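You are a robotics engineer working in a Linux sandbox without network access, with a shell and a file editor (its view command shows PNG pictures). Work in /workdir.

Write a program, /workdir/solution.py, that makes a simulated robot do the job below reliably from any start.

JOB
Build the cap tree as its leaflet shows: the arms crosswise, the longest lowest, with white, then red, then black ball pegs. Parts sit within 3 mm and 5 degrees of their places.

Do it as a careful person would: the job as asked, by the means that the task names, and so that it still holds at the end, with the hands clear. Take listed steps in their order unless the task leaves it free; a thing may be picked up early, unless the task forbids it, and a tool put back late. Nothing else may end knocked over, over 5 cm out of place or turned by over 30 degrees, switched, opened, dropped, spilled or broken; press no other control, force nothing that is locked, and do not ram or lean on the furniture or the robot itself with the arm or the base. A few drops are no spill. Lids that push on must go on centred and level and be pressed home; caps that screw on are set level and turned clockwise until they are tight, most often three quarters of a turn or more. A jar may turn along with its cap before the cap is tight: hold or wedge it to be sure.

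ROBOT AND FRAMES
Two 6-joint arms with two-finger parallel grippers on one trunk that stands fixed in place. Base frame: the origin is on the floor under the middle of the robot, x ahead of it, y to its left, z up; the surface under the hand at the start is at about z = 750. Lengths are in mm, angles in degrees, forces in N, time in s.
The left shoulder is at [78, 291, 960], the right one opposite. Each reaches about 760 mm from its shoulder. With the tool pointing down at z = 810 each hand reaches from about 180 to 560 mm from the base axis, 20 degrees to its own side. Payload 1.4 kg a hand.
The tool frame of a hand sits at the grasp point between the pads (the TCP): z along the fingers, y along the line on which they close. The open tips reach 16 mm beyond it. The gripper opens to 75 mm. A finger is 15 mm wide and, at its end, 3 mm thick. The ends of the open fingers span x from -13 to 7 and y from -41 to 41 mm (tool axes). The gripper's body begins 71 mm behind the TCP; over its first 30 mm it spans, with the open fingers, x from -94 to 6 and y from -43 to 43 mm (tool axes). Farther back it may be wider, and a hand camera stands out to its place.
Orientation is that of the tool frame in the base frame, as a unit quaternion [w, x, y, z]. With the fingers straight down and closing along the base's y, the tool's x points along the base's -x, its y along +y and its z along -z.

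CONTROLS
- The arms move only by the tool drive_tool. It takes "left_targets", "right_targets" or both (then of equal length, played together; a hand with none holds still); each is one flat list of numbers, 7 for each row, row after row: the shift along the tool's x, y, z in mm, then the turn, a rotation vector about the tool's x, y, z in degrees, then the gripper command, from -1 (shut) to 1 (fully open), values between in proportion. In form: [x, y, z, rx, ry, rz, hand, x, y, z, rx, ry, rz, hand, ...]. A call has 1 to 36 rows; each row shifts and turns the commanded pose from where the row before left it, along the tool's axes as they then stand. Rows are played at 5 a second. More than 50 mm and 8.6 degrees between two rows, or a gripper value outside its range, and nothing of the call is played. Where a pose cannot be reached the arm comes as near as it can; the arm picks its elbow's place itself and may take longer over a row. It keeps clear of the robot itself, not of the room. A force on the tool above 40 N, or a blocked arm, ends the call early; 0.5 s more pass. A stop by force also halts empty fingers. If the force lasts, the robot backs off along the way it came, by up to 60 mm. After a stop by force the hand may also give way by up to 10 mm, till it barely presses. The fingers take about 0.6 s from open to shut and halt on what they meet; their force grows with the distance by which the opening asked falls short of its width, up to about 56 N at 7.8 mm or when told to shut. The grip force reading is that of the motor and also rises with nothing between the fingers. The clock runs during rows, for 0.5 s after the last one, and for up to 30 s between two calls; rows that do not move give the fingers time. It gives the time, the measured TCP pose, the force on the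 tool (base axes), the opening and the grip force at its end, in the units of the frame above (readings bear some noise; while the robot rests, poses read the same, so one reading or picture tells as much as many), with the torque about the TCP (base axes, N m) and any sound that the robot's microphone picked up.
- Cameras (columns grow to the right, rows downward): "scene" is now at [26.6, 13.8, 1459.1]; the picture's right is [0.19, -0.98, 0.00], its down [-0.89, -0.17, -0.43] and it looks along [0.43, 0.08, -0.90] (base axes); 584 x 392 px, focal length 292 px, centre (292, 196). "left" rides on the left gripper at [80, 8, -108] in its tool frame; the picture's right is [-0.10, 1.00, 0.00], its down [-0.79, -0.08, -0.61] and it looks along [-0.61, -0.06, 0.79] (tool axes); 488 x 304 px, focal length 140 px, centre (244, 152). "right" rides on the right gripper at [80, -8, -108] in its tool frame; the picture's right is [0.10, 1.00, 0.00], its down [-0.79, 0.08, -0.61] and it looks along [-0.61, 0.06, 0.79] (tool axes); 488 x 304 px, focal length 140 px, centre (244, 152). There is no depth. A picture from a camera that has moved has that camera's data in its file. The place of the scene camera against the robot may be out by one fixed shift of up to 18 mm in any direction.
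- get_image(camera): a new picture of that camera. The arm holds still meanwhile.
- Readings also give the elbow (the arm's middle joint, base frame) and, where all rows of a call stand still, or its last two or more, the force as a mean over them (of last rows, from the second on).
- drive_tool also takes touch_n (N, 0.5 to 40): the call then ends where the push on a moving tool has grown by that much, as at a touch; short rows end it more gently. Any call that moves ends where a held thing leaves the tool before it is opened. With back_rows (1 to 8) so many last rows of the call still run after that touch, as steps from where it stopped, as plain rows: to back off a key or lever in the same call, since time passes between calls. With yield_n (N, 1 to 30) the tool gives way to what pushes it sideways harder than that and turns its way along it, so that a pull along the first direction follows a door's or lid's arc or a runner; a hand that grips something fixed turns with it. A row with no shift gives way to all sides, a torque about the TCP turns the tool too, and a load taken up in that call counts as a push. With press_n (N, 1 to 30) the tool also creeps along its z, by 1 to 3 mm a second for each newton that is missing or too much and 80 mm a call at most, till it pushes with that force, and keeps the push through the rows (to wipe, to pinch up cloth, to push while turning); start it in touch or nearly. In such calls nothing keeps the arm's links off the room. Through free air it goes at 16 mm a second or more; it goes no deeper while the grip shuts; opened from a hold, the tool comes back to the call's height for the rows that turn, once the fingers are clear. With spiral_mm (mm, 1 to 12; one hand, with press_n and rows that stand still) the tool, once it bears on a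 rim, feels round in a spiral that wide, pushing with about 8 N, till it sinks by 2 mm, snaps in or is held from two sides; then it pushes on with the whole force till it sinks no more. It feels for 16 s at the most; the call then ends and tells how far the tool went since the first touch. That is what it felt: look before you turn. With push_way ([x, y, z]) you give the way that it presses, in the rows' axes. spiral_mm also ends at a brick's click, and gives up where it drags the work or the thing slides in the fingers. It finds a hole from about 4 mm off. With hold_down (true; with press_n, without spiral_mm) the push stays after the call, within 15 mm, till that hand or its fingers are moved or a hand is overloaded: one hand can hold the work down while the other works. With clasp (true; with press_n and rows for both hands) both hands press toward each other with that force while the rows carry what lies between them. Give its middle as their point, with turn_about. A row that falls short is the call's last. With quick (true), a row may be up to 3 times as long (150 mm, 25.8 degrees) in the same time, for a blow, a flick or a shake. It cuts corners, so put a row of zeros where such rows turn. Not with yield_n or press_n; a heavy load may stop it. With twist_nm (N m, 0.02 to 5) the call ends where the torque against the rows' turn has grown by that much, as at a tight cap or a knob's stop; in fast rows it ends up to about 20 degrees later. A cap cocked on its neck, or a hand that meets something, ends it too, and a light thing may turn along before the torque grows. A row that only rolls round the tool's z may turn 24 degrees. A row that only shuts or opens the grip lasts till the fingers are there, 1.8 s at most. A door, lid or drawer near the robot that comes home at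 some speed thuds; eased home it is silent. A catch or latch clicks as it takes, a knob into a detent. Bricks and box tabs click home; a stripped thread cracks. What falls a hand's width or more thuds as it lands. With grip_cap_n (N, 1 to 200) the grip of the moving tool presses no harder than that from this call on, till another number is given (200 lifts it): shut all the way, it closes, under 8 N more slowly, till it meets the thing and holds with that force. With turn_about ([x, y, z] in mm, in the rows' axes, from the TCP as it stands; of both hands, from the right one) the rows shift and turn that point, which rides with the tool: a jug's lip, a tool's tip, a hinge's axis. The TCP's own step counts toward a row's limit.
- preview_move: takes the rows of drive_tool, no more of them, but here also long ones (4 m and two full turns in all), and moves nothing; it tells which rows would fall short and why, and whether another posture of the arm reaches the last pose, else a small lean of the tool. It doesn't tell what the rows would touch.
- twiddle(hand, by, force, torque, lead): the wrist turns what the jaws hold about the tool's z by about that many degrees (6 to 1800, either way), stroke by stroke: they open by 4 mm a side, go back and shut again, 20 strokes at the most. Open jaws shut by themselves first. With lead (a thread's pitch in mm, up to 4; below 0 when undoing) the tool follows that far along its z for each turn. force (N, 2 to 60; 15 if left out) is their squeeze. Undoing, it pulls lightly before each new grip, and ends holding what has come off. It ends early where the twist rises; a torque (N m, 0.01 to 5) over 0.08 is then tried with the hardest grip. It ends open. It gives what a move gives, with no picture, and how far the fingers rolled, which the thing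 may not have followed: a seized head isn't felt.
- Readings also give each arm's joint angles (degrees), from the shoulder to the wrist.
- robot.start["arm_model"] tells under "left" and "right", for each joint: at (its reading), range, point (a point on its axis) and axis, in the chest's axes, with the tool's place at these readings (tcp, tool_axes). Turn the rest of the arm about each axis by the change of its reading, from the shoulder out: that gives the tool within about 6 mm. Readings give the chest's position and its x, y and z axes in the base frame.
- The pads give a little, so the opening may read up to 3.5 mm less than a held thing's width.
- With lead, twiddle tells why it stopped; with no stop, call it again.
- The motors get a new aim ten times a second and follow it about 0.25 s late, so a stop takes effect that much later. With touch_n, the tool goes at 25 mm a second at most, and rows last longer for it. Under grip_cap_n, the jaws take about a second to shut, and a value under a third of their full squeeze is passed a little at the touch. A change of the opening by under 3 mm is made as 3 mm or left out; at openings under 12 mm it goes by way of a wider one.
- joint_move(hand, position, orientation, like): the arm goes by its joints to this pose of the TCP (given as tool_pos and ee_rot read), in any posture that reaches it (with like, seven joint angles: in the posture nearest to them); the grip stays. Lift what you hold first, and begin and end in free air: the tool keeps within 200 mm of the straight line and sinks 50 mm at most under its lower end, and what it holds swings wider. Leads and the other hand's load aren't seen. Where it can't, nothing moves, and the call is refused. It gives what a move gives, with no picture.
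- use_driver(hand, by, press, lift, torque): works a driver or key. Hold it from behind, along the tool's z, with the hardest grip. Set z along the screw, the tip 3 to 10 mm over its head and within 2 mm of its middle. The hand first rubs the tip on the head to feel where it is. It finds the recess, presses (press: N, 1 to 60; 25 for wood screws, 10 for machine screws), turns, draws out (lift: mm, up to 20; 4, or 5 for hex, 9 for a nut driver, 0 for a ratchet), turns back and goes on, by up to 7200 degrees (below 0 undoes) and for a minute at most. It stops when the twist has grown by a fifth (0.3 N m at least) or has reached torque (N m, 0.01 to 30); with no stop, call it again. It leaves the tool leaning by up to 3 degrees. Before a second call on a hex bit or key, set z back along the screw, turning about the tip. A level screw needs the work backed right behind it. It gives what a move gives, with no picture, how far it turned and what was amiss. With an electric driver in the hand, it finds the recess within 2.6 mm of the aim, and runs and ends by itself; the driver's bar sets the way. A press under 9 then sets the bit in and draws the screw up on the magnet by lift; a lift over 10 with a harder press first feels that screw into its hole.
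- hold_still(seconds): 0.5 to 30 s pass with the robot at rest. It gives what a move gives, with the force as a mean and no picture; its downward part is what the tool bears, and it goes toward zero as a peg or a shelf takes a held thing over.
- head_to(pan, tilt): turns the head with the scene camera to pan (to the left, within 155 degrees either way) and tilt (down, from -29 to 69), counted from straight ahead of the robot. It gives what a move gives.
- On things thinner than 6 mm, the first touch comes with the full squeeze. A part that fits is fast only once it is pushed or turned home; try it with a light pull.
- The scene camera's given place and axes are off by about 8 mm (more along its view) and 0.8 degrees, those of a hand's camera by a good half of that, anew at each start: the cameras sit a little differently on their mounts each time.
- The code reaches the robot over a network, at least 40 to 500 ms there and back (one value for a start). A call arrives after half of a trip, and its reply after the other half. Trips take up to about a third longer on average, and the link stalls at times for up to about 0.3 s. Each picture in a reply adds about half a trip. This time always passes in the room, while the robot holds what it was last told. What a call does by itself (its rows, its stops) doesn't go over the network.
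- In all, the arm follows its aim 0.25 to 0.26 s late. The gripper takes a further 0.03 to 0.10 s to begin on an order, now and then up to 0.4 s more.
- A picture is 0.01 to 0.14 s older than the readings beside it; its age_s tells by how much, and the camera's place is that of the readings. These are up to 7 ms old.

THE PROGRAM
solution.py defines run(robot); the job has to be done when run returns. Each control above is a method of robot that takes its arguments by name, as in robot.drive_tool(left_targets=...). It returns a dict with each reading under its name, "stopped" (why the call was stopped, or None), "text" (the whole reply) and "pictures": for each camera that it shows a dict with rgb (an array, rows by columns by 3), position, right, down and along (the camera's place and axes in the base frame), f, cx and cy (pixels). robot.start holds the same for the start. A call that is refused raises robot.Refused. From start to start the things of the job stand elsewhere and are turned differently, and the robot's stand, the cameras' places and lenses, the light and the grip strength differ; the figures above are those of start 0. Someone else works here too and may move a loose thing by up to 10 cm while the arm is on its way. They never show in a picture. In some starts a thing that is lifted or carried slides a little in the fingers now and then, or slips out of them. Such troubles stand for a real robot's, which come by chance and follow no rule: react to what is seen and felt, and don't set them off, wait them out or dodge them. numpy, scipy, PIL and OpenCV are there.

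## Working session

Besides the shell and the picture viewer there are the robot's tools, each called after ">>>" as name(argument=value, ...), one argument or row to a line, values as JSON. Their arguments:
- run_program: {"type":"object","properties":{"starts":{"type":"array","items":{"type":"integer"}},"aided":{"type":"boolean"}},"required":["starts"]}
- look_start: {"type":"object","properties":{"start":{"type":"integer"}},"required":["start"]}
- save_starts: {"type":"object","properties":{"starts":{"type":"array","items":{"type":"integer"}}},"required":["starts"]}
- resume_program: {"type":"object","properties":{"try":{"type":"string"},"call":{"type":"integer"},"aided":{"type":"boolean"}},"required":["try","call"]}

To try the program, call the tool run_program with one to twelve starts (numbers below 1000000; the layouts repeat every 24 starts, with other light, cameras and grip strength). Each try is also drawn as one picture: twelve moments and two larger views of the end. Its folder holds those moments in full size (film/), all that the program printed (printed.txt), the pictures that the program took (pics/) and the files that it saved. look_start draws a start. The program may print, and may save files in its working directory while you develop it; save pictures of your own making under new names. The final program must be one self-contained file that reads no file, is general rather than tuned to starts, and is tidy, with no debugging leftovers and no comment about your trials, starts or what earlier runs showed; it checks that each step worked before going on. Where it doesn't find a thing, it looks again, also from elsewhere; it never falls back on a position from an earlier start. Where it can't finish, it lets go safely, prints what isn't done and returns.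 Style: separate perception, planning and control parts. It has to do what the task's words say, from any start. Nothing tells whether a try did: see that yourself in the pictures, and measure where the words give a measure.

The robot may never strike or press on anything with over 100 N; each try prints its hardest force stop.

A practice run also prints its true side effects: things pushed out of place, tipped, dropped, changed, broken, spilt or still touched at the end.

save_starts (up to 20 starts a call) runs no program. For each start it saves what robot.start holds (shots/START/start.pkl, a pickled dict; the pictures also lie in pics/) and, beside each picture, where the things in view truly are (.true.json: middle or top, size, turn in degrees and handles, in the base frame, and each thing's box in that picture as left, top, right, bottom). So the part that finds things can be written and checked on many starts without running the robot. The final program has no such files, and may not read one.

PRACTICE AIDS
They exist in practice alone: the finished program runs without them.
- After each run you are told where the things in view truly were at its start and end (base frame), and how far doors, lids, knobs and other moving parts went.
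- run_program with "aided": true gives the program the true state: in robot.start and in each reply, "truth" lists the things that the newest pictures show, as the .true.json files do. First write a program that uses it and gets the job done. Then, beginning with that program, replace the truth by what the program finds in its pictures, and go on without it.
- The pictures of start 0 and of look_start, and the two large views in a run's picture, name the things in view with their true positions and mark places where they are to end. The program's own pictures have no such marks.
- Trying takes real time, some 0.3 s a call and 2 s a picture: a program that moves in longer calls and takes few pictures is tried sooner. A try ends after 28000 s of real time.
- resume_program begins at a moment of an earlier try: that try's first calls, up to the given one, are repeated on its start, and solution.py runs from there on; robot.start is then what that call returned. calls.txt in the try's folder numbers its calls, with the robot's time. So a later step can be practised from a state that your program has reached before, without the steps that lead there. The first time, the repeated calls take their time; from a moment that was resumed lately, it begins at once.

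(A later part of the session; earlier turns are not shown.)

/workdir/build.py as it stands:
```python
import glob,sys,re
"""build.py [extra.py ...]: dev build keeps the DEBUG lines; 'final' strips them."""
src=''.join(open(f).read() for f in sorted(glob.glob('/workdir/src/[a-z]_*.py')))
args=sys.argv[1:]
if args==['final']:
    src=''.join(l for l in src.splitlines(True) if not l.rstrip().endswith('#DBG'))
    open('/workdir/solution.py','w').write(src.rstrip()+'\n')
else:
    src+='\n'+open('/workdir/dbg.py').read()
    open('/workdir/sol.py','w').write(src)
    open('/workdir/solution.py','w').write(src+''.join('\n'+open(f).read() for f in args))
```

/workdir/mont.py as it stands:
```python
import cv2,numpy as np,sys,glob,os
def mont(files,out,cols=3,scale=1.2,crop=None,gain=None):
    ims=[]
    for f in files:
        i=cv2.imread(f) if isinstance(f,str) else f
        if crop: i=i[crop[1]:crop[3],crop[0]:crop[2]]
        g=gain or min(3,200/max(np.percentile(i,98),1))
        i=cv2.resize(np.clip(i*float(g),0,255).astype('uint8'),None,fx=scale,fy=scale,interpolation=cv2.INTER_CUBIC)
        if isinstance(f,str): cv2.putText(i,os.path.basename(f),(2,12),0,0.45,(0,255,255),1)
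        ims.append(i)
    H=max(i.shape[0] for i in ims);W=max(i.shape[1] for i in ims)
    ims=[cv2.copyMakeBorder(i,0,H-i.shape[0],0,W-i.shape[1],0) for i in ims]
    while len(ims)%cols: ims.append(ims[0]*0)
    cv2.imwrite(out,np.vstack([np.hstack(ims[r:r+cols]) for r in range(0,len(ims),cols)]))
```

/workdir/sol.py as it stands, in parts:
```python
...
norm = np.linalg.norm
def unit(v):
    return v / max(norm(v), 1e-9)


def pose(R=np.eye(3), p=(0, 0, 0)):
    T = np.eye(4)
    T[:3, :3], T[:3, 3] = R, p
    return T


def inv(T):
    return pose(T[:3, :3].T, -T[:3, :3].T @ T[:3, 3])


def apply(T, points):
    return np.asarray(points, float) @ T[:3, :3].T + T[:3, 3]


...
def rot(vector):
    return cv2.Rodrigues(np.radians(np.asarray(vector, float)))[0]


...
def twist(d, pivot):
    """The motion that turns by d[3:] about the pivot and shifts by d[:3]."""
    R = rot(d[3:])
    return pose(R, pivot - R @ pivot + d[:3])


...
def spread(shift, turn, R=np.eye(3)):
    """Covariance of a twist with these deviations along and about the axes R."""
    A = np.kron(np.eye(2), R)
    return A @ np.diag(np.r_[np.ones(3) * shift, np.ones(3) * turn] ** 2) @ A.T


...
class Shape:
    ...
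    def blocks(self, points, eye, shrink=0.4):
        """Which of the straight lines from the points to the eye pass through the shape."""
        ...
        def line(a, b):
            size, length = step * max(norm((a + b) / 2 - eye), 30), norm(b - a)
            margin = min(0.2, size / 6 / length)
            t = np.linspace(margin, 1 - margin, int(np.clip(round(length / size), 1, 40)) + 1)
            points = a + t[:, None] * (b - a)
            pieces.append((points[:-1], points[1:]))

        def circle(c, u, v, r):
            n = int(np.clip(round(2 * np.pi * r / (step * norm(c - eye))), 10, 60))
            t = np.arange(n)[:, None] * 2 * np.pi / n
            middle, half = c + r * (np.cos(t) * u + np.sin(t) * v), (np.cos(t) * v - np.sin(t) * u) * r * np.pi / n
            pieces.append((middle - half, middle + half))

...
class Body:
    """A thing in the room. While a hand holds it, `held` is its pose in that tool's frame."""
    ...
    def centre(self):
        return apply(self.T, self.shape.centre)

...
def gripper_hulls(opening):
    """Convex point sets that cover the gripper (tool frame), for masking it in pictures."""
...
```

```bash
cd /workdir/src
cat > c_vision.py <<'E'
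# =============================================================================
# Perception: fitting shapes to the edges in a picture
# =============================================================================

CLUTTER = 0.15


def camera_pose(picture):
    u, _, v = np.linalg.svd(np.array([picture["right"], picture["down"], picture["along"]], float).T)
    return pose(u @ v, picture["position"])


class View:
    """A picture, the pose of its camera, and which of its pixels the robot leaves free."""

    def __init__(self, camera, picture):
        self.camera, self.T = camera, camera_pose(picture)
        self.f, self.middle = picture["f"], np.array([picture["cx"], picture["cy"]]) - 0.5
        rgb = np.asarray(picture["rgb"], np.float32)[..., :3]
        self.rgb = cv2.GaussianBlur(rgb * (130 / max(np.percentile(rgb, 75), 10)), (0, 0), 0.6)
        self.free = np.ones(rgb.shape[:2], np.uint8)

    @property
    def eye(self):
        return self.T[:3, 3]

    def project(self, points):
        q = (points - self.eye) @ self.T[:3, :3]
        return q[..., :2] / np.maximum(q[..., 2:], 1e-3) * self.f + self.middle, q[..., 2]

    def ray(self, uv):
        d = (np.asarray(uv, float) - self.middle) / self.f
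        return np.concatenate([d, np.ones(d.shape[:-1] + (1,))], -1) @ self.T[:3, :3].T

    def at_height(self, uv, z):
        d = self.ray(uv)
        return self.eye + d * ((z - self.eye[2]) / np.minimum(d[..., 2:], -1e-3))

    def sample(self, uv, image=None):
        """Values of the picture (or of a map of its size) at pixel places (n, ..., 2)."""
        image = self.rgb if image is None else image
        flat = uv.reshape(len(uv), -1, 2).astype(np.float32)
        values = cv2.remap(image, flat[..., 0], flat[..., 1], cv2.INTER_LINEAR, borderMode=cv2.BORDER_REPLICATE)
        return values.reshape(uv.shape[:-1] + image.shape[2:])

    def mask_hull(self, points):
        uv, depth = self.project(points)
        if (depth > 10).sum() > 2:
            hull = cv2.convexHull(np.clip(uv[depth > 10], -3000, 3000).round().astype(np.int32))
            cv2.fillConvexPoly(self.free, hull, 0)
            cv2.polylines(self.free, [hull], True, 0, 3)

    def mask_spheres(self, centres, radii):
        uv, depth = self.project(centres)
        for p, d, r in zip(uv, depth, radii):
            if d > r and np.abs(p).max() < 3000:
                stretch = np.hypot(1, norm(p - self.middle) / self.f)
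                cv2.circle(self.free, (int(p[0]), int(p[1])), int(self.f * r / d * stretch + 2), 0, -1)

    def sees(self, points, blockers=()):
        """Which points lie in the free part of the picture with none of the (shape, pose) before them."""
        uv, depth = self.project(points)
        ok = (depth > 15) & (uv > 3).all(1) & (uv < np.array(self.free.shape[::-1]) - 4).all(1)
        ok[ok] = self.free[uv[ok, 1].round().astype(int), uv[ok, 0].round().astype(int)] > 0
        for shape, T in blockers:
            d, c = points[ok] - self.eye, apply(T, shape.centre) - self.eye
            t = np.clip(d @ c / np.maximum((d * d).sum(1), 1e-9), 0, 1)
            near = np.flatnonzero(ok)[norm(d * t[:, None] - c, axis=1) < shape.radius]
            if len(near):
                back = inv(T)
                ok[near] = ~shape.blocks(apply(back, points[near]), apply(back, self.eye))
        return ok

    def outline(self, things, blockers=()):
        """The visible pieces of the outlines of (shape, pose) things."""
        ends = [[apply(T, p) for p in shape.outline(apply(inv(T), self.eye), 6 / self.f)] for shape, T in things]
        a, b = np.vstack([e[0] for e in ends]), np.vstack([e[1] for e in ends])
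        ok = self.sees((a + b) / 2, list(things) + list(blockers))
        return a[ok], b[ok]


class Edges:
    """Pieces of a model's outline laid over a picture, and the picture's edges beside each."""

    def __init__(self, view, starts, ends):
        along = view.project(ends)[0] - view.project(starts)[0]
        length = norm(along, axis=1)
        ok = (length > 1) & (length < 40)
        self.view, self.points, self.along = view, ((starts + ends) / 2)[ok], along[ok]
        self.uv = view.project(self.points)[0]
        self.normal = (along[:, ::-1] * [-1, 1] / np.maximum(length, 1e-9)[:, None])[ok]
        self.weight = np.minimum(length[ok] / 6, 1)

    def jacobian(self, pivot):
        """Pixels that each piece moves along its normal for a twist about the pivot."""
        R = self.view.T[:3, :3]
        q = (self.points - self.view.eye) @ R
        g = np.c_[self.normal, -(self.normal * q[:, :2]).sum(1) / q[:, 2]] * self.view.f / q[:, 2:] @ R.T
        return np.c_[g, np.radians(np.cross(self.points - pivot, g))]

    def contrast(self, reach):
        """Offsets along the normals, and there the slope of the colour and its weight by brightness."""
        offsets = np.arange(-reach - 1.5, reach + 1.6, 0.5)
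        grid = (self.uv[:, None, None] + np.linspace(-0.4, 0.4, 5)[:, None, None] * self.along[:, None, None]
                + offsets[:, None] * self.normal[:, None, None])
        colour = self.view.sample(grid).mean(1)
        step = colour[:, 4:] - colour[:, :-4]
        grey = step.mean(2, keepdims=True)
        slope = np.sqrt(grey[..., 0] ** 2 + 3 * ((step - grey) ** 2).mean(2))
        return offsets[2:-2], slope, 2 / np.sqrt(colour[:, 2:-2].mean(2) + 20)

    def peaks(self, reach, keep):
        """Offsets and strengths (0 to 1) of the strongest edges beside each piece."""
        offsets, slope, gain = self.contrast(reach)
        left, middle, right = slope[:, :-2], slope[:, 1:-1], slope[:, 2:]
        strength = np.where((middle > left) & (middle >= right), middle * gain[:, 1:-1], 0)
        place = offsets[1:-1] + (strength > 0) * 0.25 * (left - right) / np.minimum(left - 2 * middle + right, -1e-9)
        best = np.argsort(-strength, 1)[:, :keep]
        strength = np.take_along_axis(strength, best, 1) ** 2
        return np.take_along_axis(place, best, 1), strength / (strength + 1)


class Fit:
    """The motion that lays an outline onto a picture's edges, within a prior covariance.

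    `outline(motion)` gives the visible pieces after that motion. The result is `motion` and its
    `twist` about the pivot, the picture's `information` on it, and `quality`, the matched share.
    """

    def __init__(self, view, outline, pivot, prior, rounds=3):
        L, z = np.linalg.cholesky(prior + 1e-6 * np.eye(6)), np.zeros(6)
        self.quality = self.size = self.score = 0.0
        self.twist, self.motion = np.zeros(6), np.eye(4)
        self.information, self.pull = np.zeros((6, 6)), np.zeros(6)
        for turn in range(rounds):
            edges = Edges(view, *outline(twist(L @ z, pivot)))
            if edges.weight.sum() < 3:
                self.quality = self.size = self.score = 0.0
                return
            J = edges.jacobian(pivot + (L @ z)[:3]) @ L
            z, curvature, match = self._solve(edges, J, z, wide=turn == 0)
        back = np.linalg.inv(L)
        self.twist, self.motion = L @ z, twist(L @ z, pivot)
        self.information, self.pull = back.T @ curvature @ back, back.T @ (curvature @ z + z)
        self.size = edges.weight.sum()
        self.quality = match @ edges.weight / self.size
        self.surprise = norm(z)
        self.score = np.log(CLUTTER + match) @ edges.weight - self.size * np.log(CLUTTER + 0.15) - z @ z / 2

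    @staticmethod
    def _solve(edges, J, z, wide):
        scatter = np.percentile(norm(J, axis=1), 70) if wide else 0
        place, strength = edges.peaks(np.ceil(np.clip(3 * scatter, 4, 45)), 8 if scatter > 2 else 3)
        place, w = place + (J @ z)[:, None], edges.weight

        def likeness(guesses, blur):
            return strength * np.exp(-0.5 * (((guesses @ J.T)[..., None] - place) / blur) ** 2)

        def merit(guesses, blur):
            return np.log(CLUTTER + likeness(guesses, blur).max(2)) @ w - 0.5 * (guesses ** 2).sum(1)

        guesses, blurs = z[None], [1.1, 0.9, 0.7, 0.6, 0.5, 0.5]
        if scatter > 0.8:
            blur = np.clip(scatter / 3, 1, 3)
            guesses = np.random.default_rng(0).normal(size=(int(np.clip(40 * scatter ** 2, 60, 1500)), 6))
            guesses[0] = z
            merits = np.concatenate([merit(part, blur) for part in np.array_split(guesses, 10)])
            guesses, blurs = guesses[np.argsort(-merits)[:20]], np.geomspace(blur, 0.6, 8)
        for blur in blurs:
            share = likeness(guesses, blur)
            share *= (w / blur ** 2)[:, None] / (CLUTTER + share.sum(2, keepdims=True))
            curvature = (J.T * share.sum(2)[:, None]) @ J
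            guesses = np.linalg.solve(curvature + np.eye(6), ((share * place).sum(2) @ J)[..., None])[..., 0]
        k = np.argmax(merit(guesses, 0.7))
        return guesses[k], curvature[k], likeness(guesses[k:k + 1], 0.7)[0].max(1)


def fit_things(view, things, pivot, prior, blockers=(), rounds=3):
    """Fit (shape, pose) things that move as one."""
    return Fit(view, lambda motion: view.outline([(s, motion @ T) for s, T in things], blockers), pivot, prior, rounds)


E
cd ..; cat > dbg.py <<'E'
import pickle as _pk
def draw(view,things,scale=2,crop=None,colour=(0,255,0)):
    im=cv2.resize(np.clip(view.rgb[...,::-1]*1.25,0,255).astype('uint8'),None,fx=scale,fy=scale,interpolation=cv2.INTER_CUBIC)
    if len(things):
        a,b=view.outline(things)
        for p,q in zip(view.project(a*.75+b*.25)[0],view.project(a*.25+b*.75)[0]):
            if abs(p-q).max()<40: cv2.line(im,tuple((((p+.5)*scale-.5)*16).astype(int)),tuple((((q+.5)*scale-.5)*16).astype(int)),colour,1,cv2.LINE_AA,4)
    if crop is not None: im=im[int(crop[1]*scale):int(crop[3]*scale),int(crop[0]*scale):int(crop[2]*scale)]
    return im
KIND={'tree foot':'foot','trunk block':'block','ball peg':'peg','tree top':'top','cap tree board':'board','long arm':'long arm','medium arm':'medium arm','short arm':'short arm'}
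def true_bodies(things,tilted=False):
    out=[]
    for t in things:
        if t['name'] in KIND and 'size' in t and (tilted or not t['tilt']):
            k=KIND[t['name']];c=np.array(t['centre']);c[2]=t['foot_top_z'][0]
            b=Body(k,pose(rot((t['yaw']+(90 if k=='board' else 0))*Z),c));b.truth=t;out.append(b)
    return out
E
python3 build.py; cat > dim3.py <<'E'
import pickle,json,glob
from sol import *
from mont import mont
V=[]
for run in ('006_start8','006_start9','006_start18'):
    things,res=pickle.load(open(f'runs/{run}/fit2.pkl','rb'))
    for x in res[::2]:
        v=View(x[0],x[5]);Tr=v.T.copy();h=x[0]
        from lib0 import q2R
        tool=pose(q2R(x[1][h+'_ee_rot']),x[1][h+'_tool_pos'])
        for hull in gripper_hulls(75): v.mask_hull(apply(tool,hull))
        v.free=cv2.erode(v.free,np.ones((9,9)))
        v.T=x[3];B=true_bodies(things)
        f=fit_things(v,[(b.shape,b.T) for b in B],v.eye,spread(2,.4));v.T=inv(f.motion)@v.T
        V.append((v,B))
pickle.dump(V,open('V.pkl','wb'))
# signed residuals of each kind of edge (mm, outward)
R={}
for v,B in V:
    al=[(b.shape,b.T) for b in B]
    for b in B:
        if b.kind=='board' or norm(b.centre-v.eye)>330: continue
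        f=fit_things(v,[(b.shape,b.T)],b.centre,spread(6,1),[a for a in al if a[1] is not b.T])
        if f.size<10: continue
        d=unit(b.centre-v.eye);key=b.kind
        if b.kind=='peg':
            c=v.sample(v.project(b.centre[None])[0][:,None])[0,0];key+=' red' if c[0]>1.8*c[1] else ' white' if c.mean()>75 else ' black'
        R.setdefault(key,[]).append((f.twist[:3]@d/norm(b.centre-v.eye)*100,f.quality,f.twist[2]))
for k,r in R.items(): r=np.array(r);print(k,len(r),'depth% med/std',np.median(r[:,0]).round(2),r[:,0].std().round(2),'q',np.percentile(r[:,1],[5,50]).round(2),'dz',np.median(r[:,2]).round(2))
mont([draw(V[i][0],[(b.shape,b.T) for b in V[i][1]],2.4,(60,0,420,200)) for i in (22,25,66,101)],'v/a.png',2,1,gain=1)
E
time python3 dim3.py
```

```text
foot 69 depth% med/std -0.94 1.31 q [0.56 0.65] dz 4.37
long arm 11 depth% med/std 1.93 1.26 q [0.69 0.84] dz -5.6
short arm 11 depth% med/std 0.36 1.39 q [0.67 0.86] dz -1.18
peg black 43 depth% med/std 3.63 1.2 q [0.74 0.82] dz -7.74
peg white 28 depth% med/std 0.47 0.68 q [0.73 0.83] dz -0.82
medium arm 3 depth% med/std 1.09 1.96 q [0.6  0.87] dz -1.44
block 30 depth% med/std 1.62 1.08 q [0.62 0.72] dz -2.48
peg red 26 depth% med/std 3.04 1.05 q [0.71 0.85] dz -6.69
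top 4 depth% med/std 1.92 0.39 q [0.71 0.77] dz -3.5
real	0m9.694s
user	0m9.006s
sys	0m0.808s
```

View /workdir/v/a.png

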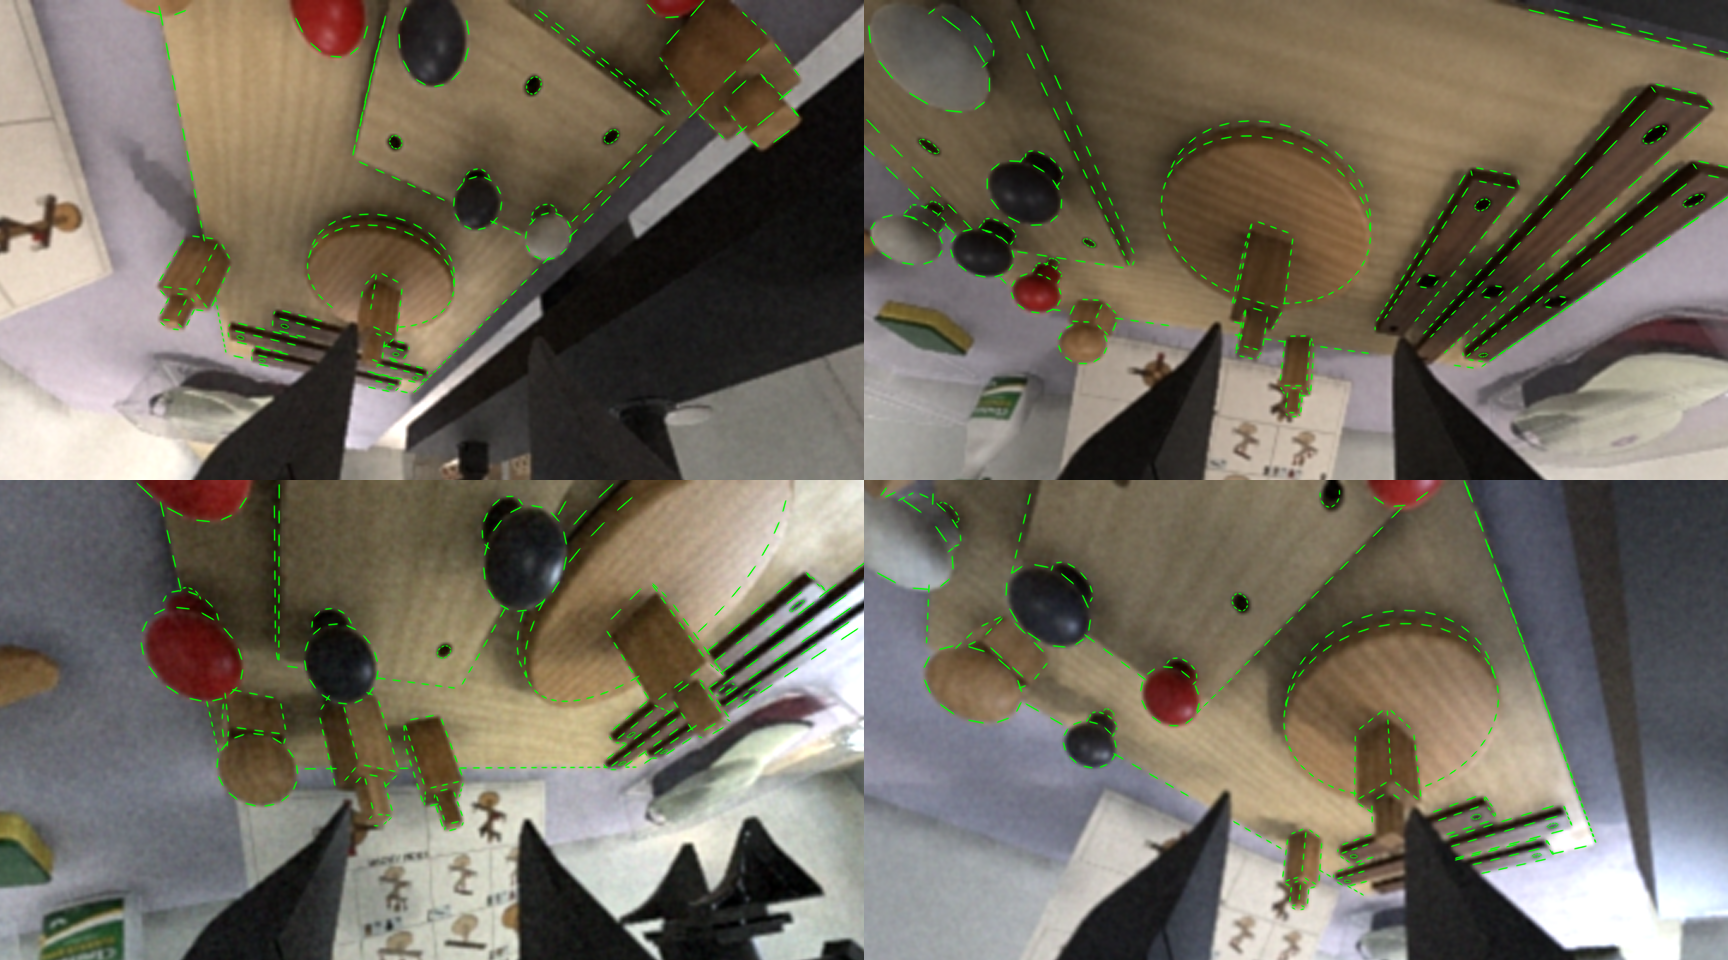

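```bash
cd /workdir && ls && wc -l src/* && cat src/a_geometry.py
```

```text
V.pkl
build.py
dbg.py
dim3.py
kin0.py
lib0.py
mont.py
old
pics
runs
shots
sol.py
solution.py
src
start0
v
vis0.py
  243 src/a_geometry.py
  122 src/b_robot.py
  182 src/c_vision.py
  547 total
"""Build the cap tree with two arms.

Parts of the program: geometry and robot model, perception, planning, control, the job.
Lengths are in mm, angles in degrees; a pose is a 4 x 4 matrix in the base frame.
"""
from itertools import combinations, product

import cv2
import numpy as np
from scipy.spatial.transform import Rotation

# =============================================================================
# Geometry
# =============================================================================

X, Y, Z = np.eye(3)
norm = np.linalg.norm


def unit(v):
    return v / max(norm(v), 1e-9)


def pose(R=np.eye(3), p=(0, 0, 0)):
    T = np.eye(4)
    T[:3, :3], T[:3, 3] = R, p
    return T


def inv(T):
    return pose(T[:3, :3].T, -T[:3, :3].T @ T[:3, 3])


def apply(T, points):
    return np.asarray(points, float) @ T[:3, :3].T + T[:3, 3]


def shifted(T, d):
    return pose(T[:3, :3], T[:3, 3] + d)


def rot(vector):
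    return cv2.Rodrigues(np.radians(np.asarray(vector, float)))[0]


def rotvec(R):
    return Rotation.from_matrix(R).as_rotvec(degrees=True)


def angle(a, b):
    return np.degrees(np.arctan2(norm(np.cross(a, b)), np.dot(a, b)))


def turn_onto(a, b):
    """The smallest rotation that takes direction a to direction b."""
    return rot(unit(np.cross(a, b)) * angle(a, b))


def twist(d, pivot):
    """The motion that turns by d[3:] about the pivot and shifts by d[:3]."""
    R = rot(d[3:])
    return pose(R, pivot - R @ pivot + d[:3])


def gap_between(A, B, pivot):
    """The twist about the pivot that takes pose A to pose B."""
    D = B @ inv(A)
    return np.r_[apply(D, pivot) - pivot, rotvec(D[:3, :3])]


def carry_over(lever):
    """Matrix that restates a small twist at a point `lever` away from its pivot."""
    M = np.eye(6)
    M[:3, 3:] = np.radians(np.cross(np.eye(3), lever)).T
    return M


def spread(shift, turn, R=np.eye(3)):
    """Covariance of a twist with these deviations along and about the axes R."""
    A = np.kron(np.eye(2), R)
    return A @ np.diag(np.r_[np.ones(3) * shift, np.ones(3) * turn] ** 2) @ A.T


def box(length, width, z0, z1, x=0.0, y=0.0):
    return "box", np.array([x, y, (z0 + z1) / 2]), np.array([length, width, z1 - z0]) / 2


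def cylinder(radius, z0, z1, x=0.0, y=0.0):
    return "cylinder", np.array([x, y, (z0 + z1) / 2]), np.array([radius, radius, (z1 - z0) / 2])


def ball(radius, z):
    return "ball", np.array([0.0, 0.0, z]), np.full(3, float(radius))


class Shape:
    """A rigid shape of boxes, upright cylinders and balls, with the rims of its holes."""

    def __init__(self, solids, rims=(), centre=None):
        self.solids, self.rims = list(solids), list(rims)
        low = np.min([c - h for _, c, h in solids], 0)
        high = np.max([c + h for _, c, h in solids], 0)
        self.centre = (low + high) / 2 if centre is None else np.array(centre, float)
        self.radius = norm(np.maximum(high - self.centre, self.centre - low))
        self.height = high[2]
        self.skin, self.normals = self._skin(max(7.0, self.radius / 14))

    def distance(self, points):
        """Signed distance of points (in the shape's frame) from the surface."""
        out = np.full(points.shape[:-1], np.inf)
        for kind, c, h in self.solids:
            p = points - c
            if kind == "ball":
                out = np.minimum(out, norm(p, axis=-1) - h[0])
                continue
            if kind == "box":
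                q = np.abs(p) - h
            else:
                q = np.stack([np.hypot(p[..., 0], p[..., 1]) - h[0], np.abs(p[..., 2]) - h[2]], -1)
            out = np.minimum(out, norm(np.maximum(q, 0), axis=-1) + np.minimum(q.max(-1), 0))
        return out

    def blocks(self, points, eye, shrink=0.4):
        """Which of the straight lines from the points to the eye pass through the shape."""
        hit = np.zeros(len(points), bool)
        d = eye - points
        d = np.where(np.abs(d) < 1e-9, 1e-9, d)
        for kind, c, h in self.solids:
            o, h = points - c, h - shrink
            first, last = np.zeros(len(points)), np.ones(len(points))
            n = {"box": 0, "cylinder": 2, "ball": 3}[kind]
            if n < 3:
                a, b = (-h[n:] - o[:, n:]) / d[:, n:], (h[n:] - o[:, n:]) / d[:, n:]
                first = np.maximum(first, np.minimum(a, b).max(1))
                last = np.minimum(last, np.maximum(a, b).min(1))
            if n:
                dd, od = (d[:, :n] ** 2).sum(1), (d[:, :n] * o[:, :n]).sum(1)
                root = np.sqrt(np.maximum(od ** 2 - dd * ((o[:, :n] ** 2).sum(1) - h[0] ** 2), 0))
                first, last = np.maximum(first, (-od - root) / dd), np.minimum(last, (root - od) / dd)
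            hit |= first < last
        return hit

    def outline(self, eye, step):
        """Edges and contours as seen from the eye, as pieces of about `step` radians."""
        pieces = []

        def line(a, b):
            size, length = step * max(norm((a + b) / 2 - eye), 30), norm(b - a)
            margin = min(0.2, size / 6 / length)
            t = np.linspace(margin, 1 - margin, int(np.clip(round(length / size), 1, 40)) + 1)
            points = a + t[:, None] * (b - a)
            pieces.append((points[:-1], points[1:]))

        def circle(c, u, v, r):
            n = int(np.clip(round(2 * np.pi * r / (step * norm(c - eye))), 10, 60))
            t = np.arange(n)[:, None] * 2 * np.pi / n
            middle, half = c + r * (np.cos(t) * u + np.sin(t) * v), (np.cos(t) * v - np.sin(t) * u) * r * np.pi / n
            pieces.append((middle - half, middle + half))

        for kind, c, h in self.solids + self.rims:
            sight = eye - c
            if kind == "box":
                for k in np.flatnonzero(h):
                    u, v, w = np.roll(np.eye(3), -k, 0)
                    for a, b in product({-h @ v, h @ v}, {-h @ w, h @ w}):
                        line(c + a * v + b * w - h[k] * u, c + a * v + b * w + h[k] * u)
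            elif kind == "cylinder":
                for z in {-h[2], h[2]}:
                    circle(c + z * Z, X, Y, h[0])
                if h[2] > 0 and norm(sight[:2]) > h[0]:
                    for side in (1, -1):
                        t = np.arctan2(sight[1], sight[0]) + side * np.arccos(h[0] / norm(sight[:2]))
                        middle = c + h[0] * (np.cos(t) * X + np.sin(t) * Y)
                        line(middle - h[2] * Z, middle + h[2] * Z)
            else:
                w, sine = unit(sight), min(h[0] / norm(sight), 0.99)
                u = unit(np.cross(w, np.eye(3)[np.argmin(np.abs(w))]))
                circle(c + w * h[0] * sine, u, np.cross(w, u), h[0] * np.sqrt(1 - sine ** 2))
        return np.vstack([p[0] for p in pieces]), np.vstack([p[1] for p in pieces])

    def _skin(self, step):
        """Points spread over the surface, with their normals."""
        points, normals = [], []
        for kind, c, h in self.solids:
            cells = [int(max(2, round(2 * x / step))) for x in h]
            for k, side in product(range(3), (1, -1)):
                axes = [[side] if i == k else (np.arange(n) + 0.5) * 2 / n - 1 for i, n in enumerate(cells)]
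                p = np.array(list(product(*axes)), float)
                n = np.tile(side * np.eye(3)[k], (len(p), 1))
                if kind == "ball":
                    p = n = p / norm(p, axis=1)[:, None]
                elif kind == "cylinder":
                    p[:, :2] *= (np.abs(p[:, :2]).max(1) / np.maximum(norm(p[:, :2], axis=1), 1e-9))[:, None]
                    n = n if k == 2 else p * [1, 1, 0]
                points.append(c + p * h)
                normals.append(n)
        points, normals = np.vstack(points), np.vstack(normals)
        outside = self.distance(points + 0.5 * normals) > 0.2
        return points[outside], normals[outside]


# The kit. Every shape has its origin under its middle and z along its axis.
TABLE_Z, BOARD_Z = 750.0, 758.0
TIMBER, ARM_THICK, TENON, TENON_LENGTH, SOCKET = 34.0, 14.0, 16.0, 32.0, 17.0
PIN_LENGTH, HOLE_RADIUS, HOLE_INSET = 13.0, 4.7, 16.0
ARM_LENGTH = {"long arm": 320.0, "medium arm": 260.0, "short arm": 200.0}
RACK_HOLES = [(x, y) for x in (-125.0, -53.0, 19.0) for y in (-165.0, -240.0)]


def arm_shape(length):
    holes = [cylinder(HOLE_RADIUS, ARM_THICK, ARM_THICK, s * (length / 2 - HOLE_INSET)) for s in (1, -1)]
    return Shape([box(length, TIMBER, 0, ARM_THICK)], holes + [box(SOCKET, SOCKET, ARM_THICK, ARM_THICK)])


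SHAPES = {name: arm_shape(length) for name, length in ARM_LENGTH.items()}
SHAPES.update(
    board=Shape([box(350, 620, 0, 8), box(200, 130, 8, 23, -53, -202.5)],
                [cylinder(HOLE_RADIUS, 23, 23, x, y) for x, y in RACK_HOLES]),
    foot=Shape([cylinder(85, 0, 16), box(TIMBER, TIMBER, 16, 90), box(TENON, TENON, 90, 122)]),
    block=Shape([box(TIMBER, TIMBER, 0, 72), box(TENON, TENON, 72, 104)], [box(SOCKET, SOCKET, 0, 0)], (0, 0, 42)),
    peg=Shape([ball(19, 42), cylinder(11, PIN_LENGTH, 27), cylinder(4.2, 0, PIN_LENGTH)], centre=(0, 0, 42)),
    top=Shape([ball(24, 52), box(TIMBER, TIMBER, 0, 32)], [box(SOCKET, SOCKET, 0, 0)], (0, 0, 40)))


class Body:
    """A thing in the room. While a hand holds it, `held` is its pose in that tool's frame."""

    def __init__(self, kind, T, colour=None, shape=None):
        self.kind, self.T, self.colour = kind, T, colour
        self.shape = shape or SHAPES[kind]
        self.name = f"{colour} {kind}" if kind == "peg" else kind
        self.hand = self.held = None
        self.mounted = False

    @property
    def centre(self):
        return apply(self.T, self.shape.centre)

    @property
    def axis(self):
        return self.T[:3, 2]
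```

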